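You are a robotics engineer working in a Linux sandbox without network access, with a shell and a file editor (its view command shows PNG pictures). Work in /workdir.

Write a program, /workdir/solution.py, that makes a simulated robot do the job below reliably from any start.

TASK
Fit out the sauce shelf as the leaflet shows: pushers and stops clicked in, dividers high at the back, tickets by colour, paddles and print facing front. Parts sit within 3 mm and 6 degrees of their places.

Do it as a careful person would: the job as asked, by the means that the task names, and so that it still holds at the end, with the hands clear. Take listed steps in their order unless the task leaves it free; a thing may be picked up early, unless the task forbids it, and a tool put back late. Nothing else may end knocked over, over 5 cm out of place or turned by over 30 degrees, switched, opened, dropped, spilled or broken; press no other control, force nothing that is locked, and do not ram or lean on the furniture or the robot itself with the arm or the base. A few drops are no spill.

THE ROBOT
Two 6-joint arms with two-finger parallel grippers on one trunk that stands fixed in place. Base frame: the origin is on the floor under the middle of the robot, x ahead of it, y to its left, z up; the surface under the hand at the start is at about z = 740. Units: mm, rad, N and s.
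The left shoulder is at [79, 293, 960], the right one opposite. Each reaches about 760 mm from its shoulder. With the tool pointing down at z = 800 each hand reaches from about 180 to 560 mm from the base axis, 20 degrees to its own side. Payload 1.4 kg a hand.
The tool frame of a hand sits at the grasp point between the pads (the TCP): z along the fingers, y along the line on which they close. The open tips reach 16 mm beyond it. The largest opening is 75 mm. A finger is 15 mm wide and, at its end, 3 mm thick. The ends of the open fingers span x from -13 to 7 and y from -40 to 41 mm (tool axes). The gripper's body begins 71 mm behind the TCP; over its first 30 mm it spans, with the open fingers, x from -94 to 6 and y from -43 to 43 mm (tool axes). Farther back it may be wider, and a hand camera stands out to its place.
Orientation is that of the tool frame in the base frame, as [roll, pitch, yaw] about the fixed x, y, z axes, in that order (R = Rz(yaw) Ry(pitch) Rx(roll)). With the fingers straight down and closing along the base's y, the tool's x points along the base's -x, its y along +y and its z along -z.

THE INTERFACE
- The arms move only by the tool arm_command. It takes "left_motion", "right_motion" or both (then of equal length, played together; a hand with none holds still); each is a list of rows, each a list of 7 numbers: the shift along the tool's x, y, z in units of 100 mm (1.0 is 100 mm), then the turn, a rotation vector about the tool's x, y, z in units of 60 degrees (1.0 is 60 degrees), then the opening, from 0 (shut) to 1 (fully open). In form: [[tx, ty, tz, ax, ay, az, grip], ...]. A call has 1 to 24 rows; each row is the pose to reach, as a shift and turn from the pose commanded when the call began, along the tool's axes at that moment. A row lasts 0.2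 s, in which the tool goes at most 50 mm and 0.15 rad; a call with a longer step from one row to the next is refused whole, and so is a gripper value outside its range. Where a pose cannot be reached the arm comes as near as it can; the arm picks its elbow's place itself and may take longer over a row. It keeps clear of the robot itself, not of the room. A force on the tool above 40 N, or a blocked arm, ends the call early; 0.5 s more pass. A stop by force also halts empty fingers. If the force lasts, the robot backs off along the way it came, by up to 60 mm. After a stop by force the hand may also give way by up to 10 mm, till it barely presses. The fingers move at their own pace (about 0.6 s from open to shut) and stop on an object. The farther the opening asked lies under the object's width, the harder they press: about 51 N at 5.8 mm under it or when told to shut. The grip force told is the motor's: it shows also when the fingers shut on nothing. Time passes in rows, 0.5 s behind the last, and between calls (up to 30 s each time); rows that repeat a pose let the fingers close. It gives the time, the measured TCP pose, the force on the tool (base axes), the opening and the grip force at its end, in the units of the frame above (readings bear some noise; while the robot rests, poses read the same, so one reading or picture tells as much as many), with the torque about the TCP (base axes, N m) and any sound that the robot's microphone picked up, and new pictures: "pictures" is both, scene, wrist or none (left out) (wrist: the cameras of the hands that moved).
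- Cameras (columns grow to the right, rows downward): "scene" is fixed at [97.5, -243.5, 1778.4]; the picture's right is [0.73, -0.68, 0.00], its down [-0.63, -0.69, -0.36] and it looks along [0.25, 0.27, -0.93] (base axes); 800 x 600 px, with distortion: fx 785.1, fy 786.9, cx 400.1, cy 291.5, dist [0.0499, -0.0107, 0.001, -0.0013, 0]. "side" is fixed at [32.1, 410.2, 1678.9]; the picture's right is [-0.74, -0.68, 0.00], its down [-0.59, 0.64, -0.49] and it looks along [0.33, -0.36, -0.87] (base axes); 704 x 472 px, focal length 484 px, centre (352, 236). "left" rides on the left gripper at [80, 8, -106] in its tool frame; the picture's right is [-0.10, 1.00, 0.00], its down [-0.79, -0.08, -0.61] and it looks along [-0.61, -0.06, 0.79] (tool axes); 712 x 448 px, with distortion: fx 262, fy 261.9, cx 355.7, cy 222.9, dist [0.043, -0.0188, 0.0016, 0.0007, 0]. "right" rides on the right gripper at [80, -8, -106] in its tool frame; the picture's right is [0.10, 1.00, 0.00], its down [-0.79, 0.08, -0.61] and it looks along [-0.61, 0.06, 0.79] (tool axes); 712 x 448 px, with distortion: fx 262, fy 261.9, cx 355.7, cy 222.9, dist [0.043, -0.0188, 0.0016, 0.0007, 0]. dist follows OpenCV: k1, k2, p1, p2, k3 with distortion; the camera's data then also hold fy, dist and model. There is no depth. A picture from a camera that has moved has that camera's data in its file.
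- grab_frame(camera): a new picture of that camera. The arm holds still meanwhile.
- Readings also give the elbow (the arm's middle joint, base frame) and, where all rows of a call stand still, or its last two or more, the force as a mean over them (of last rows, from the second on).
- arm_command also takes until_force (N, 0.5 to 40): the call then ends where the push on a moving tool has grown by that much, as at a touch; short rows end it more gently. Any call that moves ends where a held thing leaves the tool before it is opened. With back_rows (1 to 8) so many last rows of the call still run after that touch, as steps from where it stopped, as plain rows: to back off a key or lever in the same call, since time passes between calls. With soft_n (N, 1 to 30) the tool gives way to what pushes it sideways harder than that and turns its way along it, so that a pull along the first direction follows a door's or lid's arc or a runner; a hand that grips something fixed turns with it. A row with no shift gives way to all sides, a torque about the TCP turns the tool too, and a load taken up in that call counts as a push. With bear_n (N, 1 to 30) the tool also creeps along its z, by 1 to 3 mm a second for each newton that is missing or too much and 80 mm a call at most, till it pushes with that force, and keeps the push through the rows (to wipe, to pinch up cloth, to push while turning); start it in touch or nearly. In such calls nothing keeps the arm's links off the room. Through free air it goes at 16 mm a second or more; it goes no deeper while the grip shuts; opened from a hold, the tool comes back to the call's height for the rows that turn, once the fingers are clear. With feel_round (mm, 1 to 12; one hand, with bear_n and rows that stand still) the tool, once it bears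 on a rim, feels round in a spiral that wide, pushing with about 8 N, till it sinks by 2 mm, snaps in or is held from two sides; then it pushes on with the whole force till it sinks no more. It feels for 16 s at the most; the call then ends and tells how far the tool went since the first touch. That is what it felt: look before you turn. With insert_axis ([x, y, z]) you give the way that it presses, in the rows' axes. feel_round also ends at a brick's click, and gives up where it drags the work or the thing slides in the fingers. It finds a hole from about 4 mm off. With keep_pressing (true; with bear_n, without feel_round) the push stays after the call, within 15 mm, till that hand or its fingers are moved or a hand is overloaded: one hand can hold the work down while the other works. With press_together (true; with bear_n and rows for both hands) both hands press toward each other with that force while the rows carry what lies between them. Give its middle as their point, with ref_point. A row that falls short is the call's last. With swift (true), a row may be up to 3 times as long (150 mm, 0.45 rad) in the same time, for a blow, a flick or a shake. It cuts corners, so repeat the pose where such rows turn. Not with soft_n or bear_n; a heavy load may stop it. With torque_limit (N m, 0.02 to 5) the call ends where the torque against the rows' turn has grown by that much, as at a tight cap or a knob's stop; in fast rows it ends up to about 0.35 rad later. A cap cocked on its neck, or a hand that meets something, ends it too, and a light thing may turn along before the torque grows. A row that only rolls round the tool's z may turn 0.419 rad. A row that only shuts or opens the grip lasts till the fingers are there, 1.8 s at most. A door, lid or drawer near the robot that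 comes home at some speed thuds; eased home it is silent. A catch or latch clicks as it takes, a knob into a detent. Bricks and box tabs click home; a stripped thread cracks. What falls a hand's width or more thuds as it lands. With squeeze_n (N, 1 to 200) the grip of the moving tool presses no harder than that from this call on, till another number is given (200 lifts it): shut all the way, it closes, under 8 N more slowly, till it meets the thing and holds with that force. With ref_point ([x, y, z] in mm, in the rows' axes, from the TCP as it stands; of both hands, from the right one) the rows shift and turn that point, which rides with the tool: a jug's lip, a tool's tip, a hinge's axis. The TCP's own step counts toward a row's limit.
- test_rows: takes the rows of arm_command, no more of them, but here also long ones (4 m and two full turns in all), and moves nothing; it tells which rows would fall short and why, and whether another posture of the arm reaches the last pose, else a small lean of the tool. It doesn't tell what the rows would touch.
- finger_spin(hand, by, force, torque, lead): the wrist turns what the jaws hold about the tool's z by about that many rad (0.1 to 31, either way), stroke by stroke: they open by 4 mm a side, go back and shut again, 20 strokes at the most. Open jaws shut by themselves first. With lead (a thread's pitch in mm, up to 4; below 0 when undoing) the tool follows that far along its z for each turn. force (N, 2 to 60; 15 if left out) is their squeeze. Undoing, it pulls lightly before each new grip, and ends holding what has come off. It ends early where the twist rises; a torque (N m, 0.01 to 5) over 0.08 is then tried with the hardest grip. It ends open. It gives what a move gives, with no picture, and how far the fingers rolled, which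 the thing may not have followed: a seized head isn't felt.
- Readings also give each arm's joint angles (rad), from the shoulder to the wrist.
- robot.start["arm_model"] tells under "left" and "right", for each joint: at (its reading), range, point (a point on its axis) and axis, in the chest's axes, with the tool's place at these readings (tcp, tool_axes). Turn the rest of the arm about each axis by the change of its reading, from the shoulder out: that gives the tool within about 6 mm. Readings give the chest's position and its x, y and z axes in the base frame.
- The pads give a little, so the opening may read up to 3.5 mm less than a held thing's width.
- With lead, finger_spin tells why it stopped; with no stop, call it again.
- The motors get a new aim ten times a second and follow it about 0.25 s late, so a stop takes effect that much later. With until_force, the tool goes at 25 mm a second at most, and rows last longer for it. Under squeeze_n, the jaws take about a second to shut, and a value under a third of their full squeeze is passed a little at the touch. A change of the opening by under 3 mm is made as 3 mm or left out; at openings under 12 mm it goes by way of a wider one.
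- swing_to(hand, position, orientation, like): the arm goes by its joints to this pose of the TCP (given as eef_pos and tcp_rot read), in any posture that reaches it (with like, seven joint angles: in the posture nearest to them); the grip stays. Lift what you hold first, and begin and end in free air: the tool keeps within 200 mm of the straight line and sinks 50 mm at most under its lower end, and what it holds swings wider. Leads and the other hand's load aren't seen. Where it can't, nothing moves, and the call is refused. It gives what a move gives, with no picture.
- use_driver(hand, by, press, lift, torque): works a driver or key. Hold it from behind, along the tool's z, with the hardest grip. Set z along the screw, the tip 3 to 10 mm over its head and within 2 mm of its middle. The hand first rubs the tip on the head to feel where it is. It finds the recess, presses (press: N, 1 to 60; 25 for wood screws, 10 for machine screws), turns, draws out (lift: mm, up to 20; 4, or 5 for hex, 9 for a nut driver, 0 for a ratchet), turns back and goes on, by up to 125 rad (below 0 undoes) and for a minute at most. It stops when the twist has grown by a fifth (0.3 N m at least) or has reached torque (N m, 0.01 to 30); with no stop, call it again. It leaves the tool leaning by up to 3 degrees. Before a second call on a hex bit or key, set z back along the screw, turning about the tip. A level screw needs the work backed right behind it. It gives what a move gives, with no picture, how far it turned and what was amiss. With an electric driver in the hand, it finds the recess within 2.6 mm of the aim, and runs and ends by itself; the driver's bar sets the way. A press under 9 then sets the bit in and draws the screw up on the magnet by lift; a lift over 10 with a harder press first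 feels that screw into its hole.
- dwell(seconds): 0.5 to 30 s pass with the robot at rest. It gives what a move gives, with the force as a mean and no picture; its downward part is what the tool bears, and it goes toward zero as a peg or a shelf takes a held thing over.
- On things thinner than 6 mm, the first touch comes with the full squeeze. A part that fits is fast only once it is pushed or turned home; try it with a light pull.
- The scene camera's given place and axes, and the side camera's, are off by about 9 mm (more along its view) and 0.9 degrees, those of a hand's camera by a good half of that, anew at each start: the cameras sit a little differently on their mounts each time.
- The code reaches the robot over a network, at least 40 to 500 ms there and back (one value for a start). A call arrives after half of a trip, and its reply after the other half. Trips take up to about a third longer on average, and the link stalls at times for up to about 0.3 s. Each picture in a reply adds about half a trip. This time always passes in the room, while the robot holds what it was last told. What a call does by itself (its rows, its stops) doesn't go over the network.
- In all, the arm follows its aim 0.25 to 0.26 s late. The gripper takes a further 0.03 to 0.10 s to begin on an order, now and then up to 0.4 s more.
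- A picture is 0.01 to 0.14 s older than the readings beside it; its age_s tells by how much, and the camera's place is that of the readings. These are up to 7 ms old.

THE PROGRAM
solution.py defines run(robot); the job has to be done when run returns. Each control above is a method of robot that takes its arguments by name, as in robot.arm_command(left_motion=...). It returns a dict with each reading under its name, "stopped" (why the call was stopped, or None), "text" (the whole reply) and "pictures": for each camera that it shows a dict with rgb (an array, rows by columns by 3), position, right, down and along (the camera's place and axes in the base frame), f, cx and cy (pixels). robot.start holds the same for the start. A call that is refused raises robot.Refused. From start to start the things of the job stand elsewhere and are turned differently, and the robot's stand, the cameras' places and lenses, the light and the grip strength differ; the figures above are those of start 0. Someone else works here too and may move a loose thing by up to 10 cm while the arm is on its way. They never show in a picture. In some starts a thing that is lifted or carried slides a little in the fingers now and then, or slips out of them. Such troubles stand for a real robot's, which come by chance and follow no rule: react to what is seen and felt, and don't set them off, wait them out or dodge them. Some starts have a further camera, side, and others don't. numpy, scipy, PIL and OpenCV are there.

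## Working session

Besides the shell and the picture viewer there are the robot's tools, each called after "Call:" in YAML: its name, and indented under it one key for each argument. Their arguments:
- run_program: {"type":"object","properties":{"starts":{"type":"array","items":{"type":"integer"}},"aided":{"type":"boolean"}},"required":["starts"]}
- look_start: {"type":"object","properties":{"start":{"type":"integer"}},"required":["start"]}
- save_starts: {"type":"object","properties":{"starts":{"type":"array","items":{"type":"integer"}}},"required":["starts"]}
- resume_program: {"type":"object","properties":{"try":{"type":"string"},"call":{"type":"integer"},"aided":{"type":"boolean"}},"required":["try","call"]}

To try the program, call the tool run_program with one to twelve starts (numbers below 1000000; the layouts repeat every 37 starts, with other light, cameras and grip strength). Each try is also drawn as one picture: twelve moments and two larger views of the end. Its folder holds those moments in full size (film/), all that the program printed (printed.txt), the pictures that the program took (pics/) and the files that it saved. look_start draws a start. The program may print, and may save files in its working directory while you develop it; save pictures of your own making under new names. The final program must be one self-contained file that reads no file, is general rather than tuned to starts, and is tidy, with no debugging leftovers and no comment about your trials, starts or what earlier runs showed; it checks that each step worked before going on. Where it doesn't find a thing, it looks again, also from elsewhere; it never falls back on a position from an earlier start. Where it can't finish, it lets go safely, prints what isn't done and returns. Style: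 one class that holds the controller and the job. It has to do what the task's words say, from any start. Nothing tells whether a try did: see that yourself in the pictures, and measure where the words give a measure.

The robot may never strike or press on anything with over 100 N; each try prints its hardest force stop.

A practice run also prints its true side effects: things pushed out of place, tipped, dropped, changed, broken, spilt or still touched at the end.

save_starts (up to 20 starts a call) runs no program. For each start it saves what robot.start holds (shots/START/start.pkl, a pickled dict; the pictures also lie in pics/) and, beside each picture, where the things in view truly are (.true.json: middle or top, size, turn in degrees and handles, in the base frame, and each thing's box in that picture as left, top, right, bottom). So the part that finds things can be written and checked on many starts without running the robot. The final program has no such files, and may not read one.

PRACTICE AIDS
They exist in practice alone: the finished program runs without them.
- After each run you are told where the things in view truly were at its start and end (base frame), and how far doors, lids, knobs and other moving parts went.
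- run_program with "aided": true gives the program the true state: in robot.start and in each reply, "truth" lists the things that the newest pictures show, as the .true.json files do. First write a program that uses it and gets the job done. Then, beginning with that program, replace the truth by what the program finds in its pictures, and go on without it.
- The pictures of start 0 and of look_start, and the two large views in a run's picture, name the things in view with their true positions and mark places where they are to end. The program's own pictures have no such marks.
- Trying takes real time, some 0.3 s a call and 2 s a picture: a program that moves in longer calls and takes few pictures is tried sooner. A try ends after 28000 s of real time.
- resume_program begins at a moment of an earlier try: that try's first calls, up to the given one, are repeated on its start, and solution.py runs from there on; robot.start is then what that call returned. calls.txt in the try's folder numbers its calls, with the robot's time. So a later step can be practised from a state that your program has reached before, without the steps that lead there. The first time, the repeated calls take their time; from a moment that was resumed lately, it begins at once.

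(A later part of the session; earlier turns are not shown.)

View /workdir/runs/072_start14817/film.png

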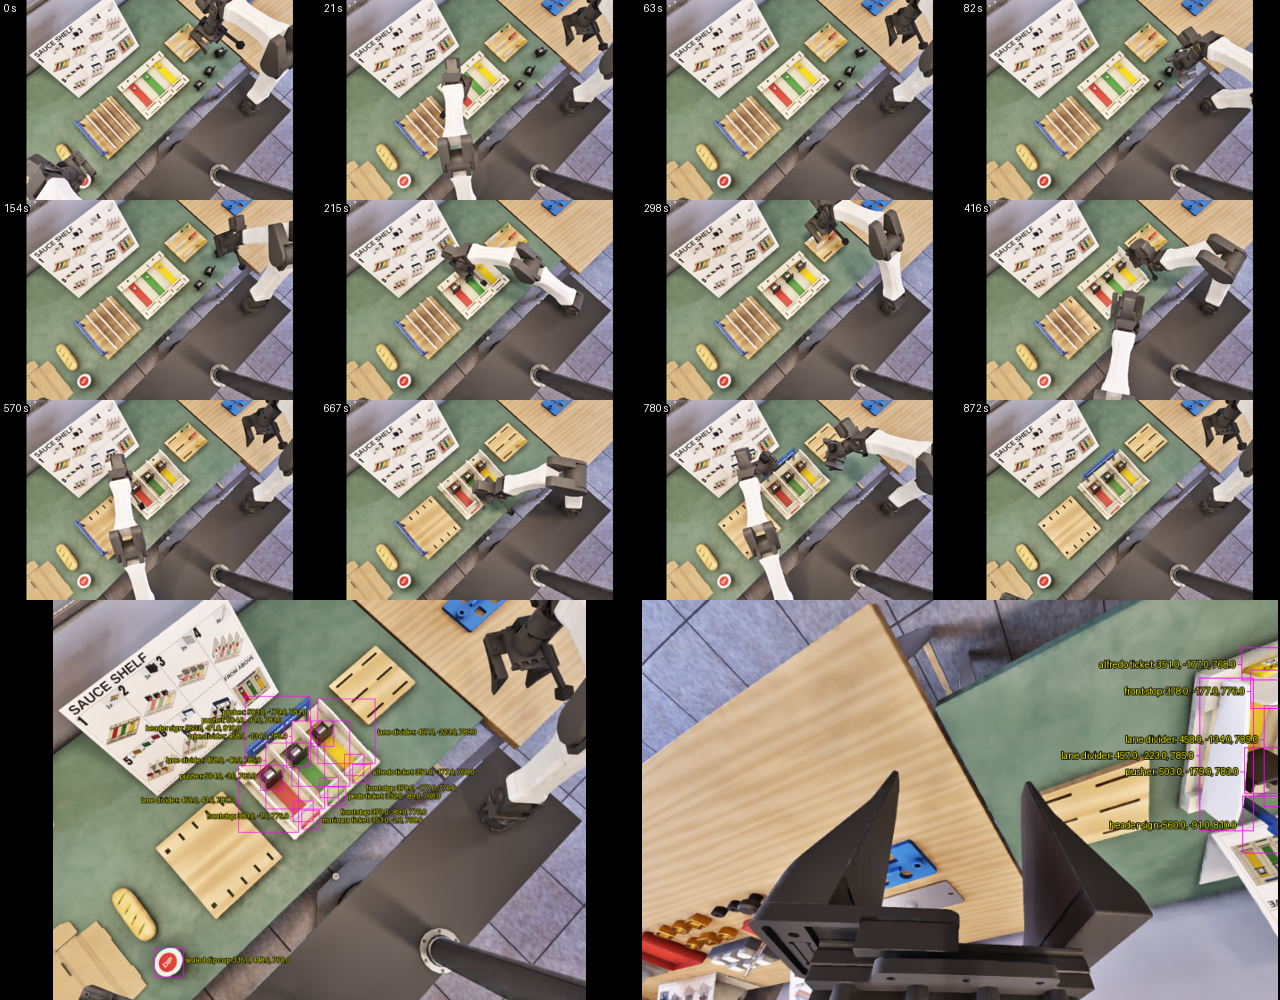

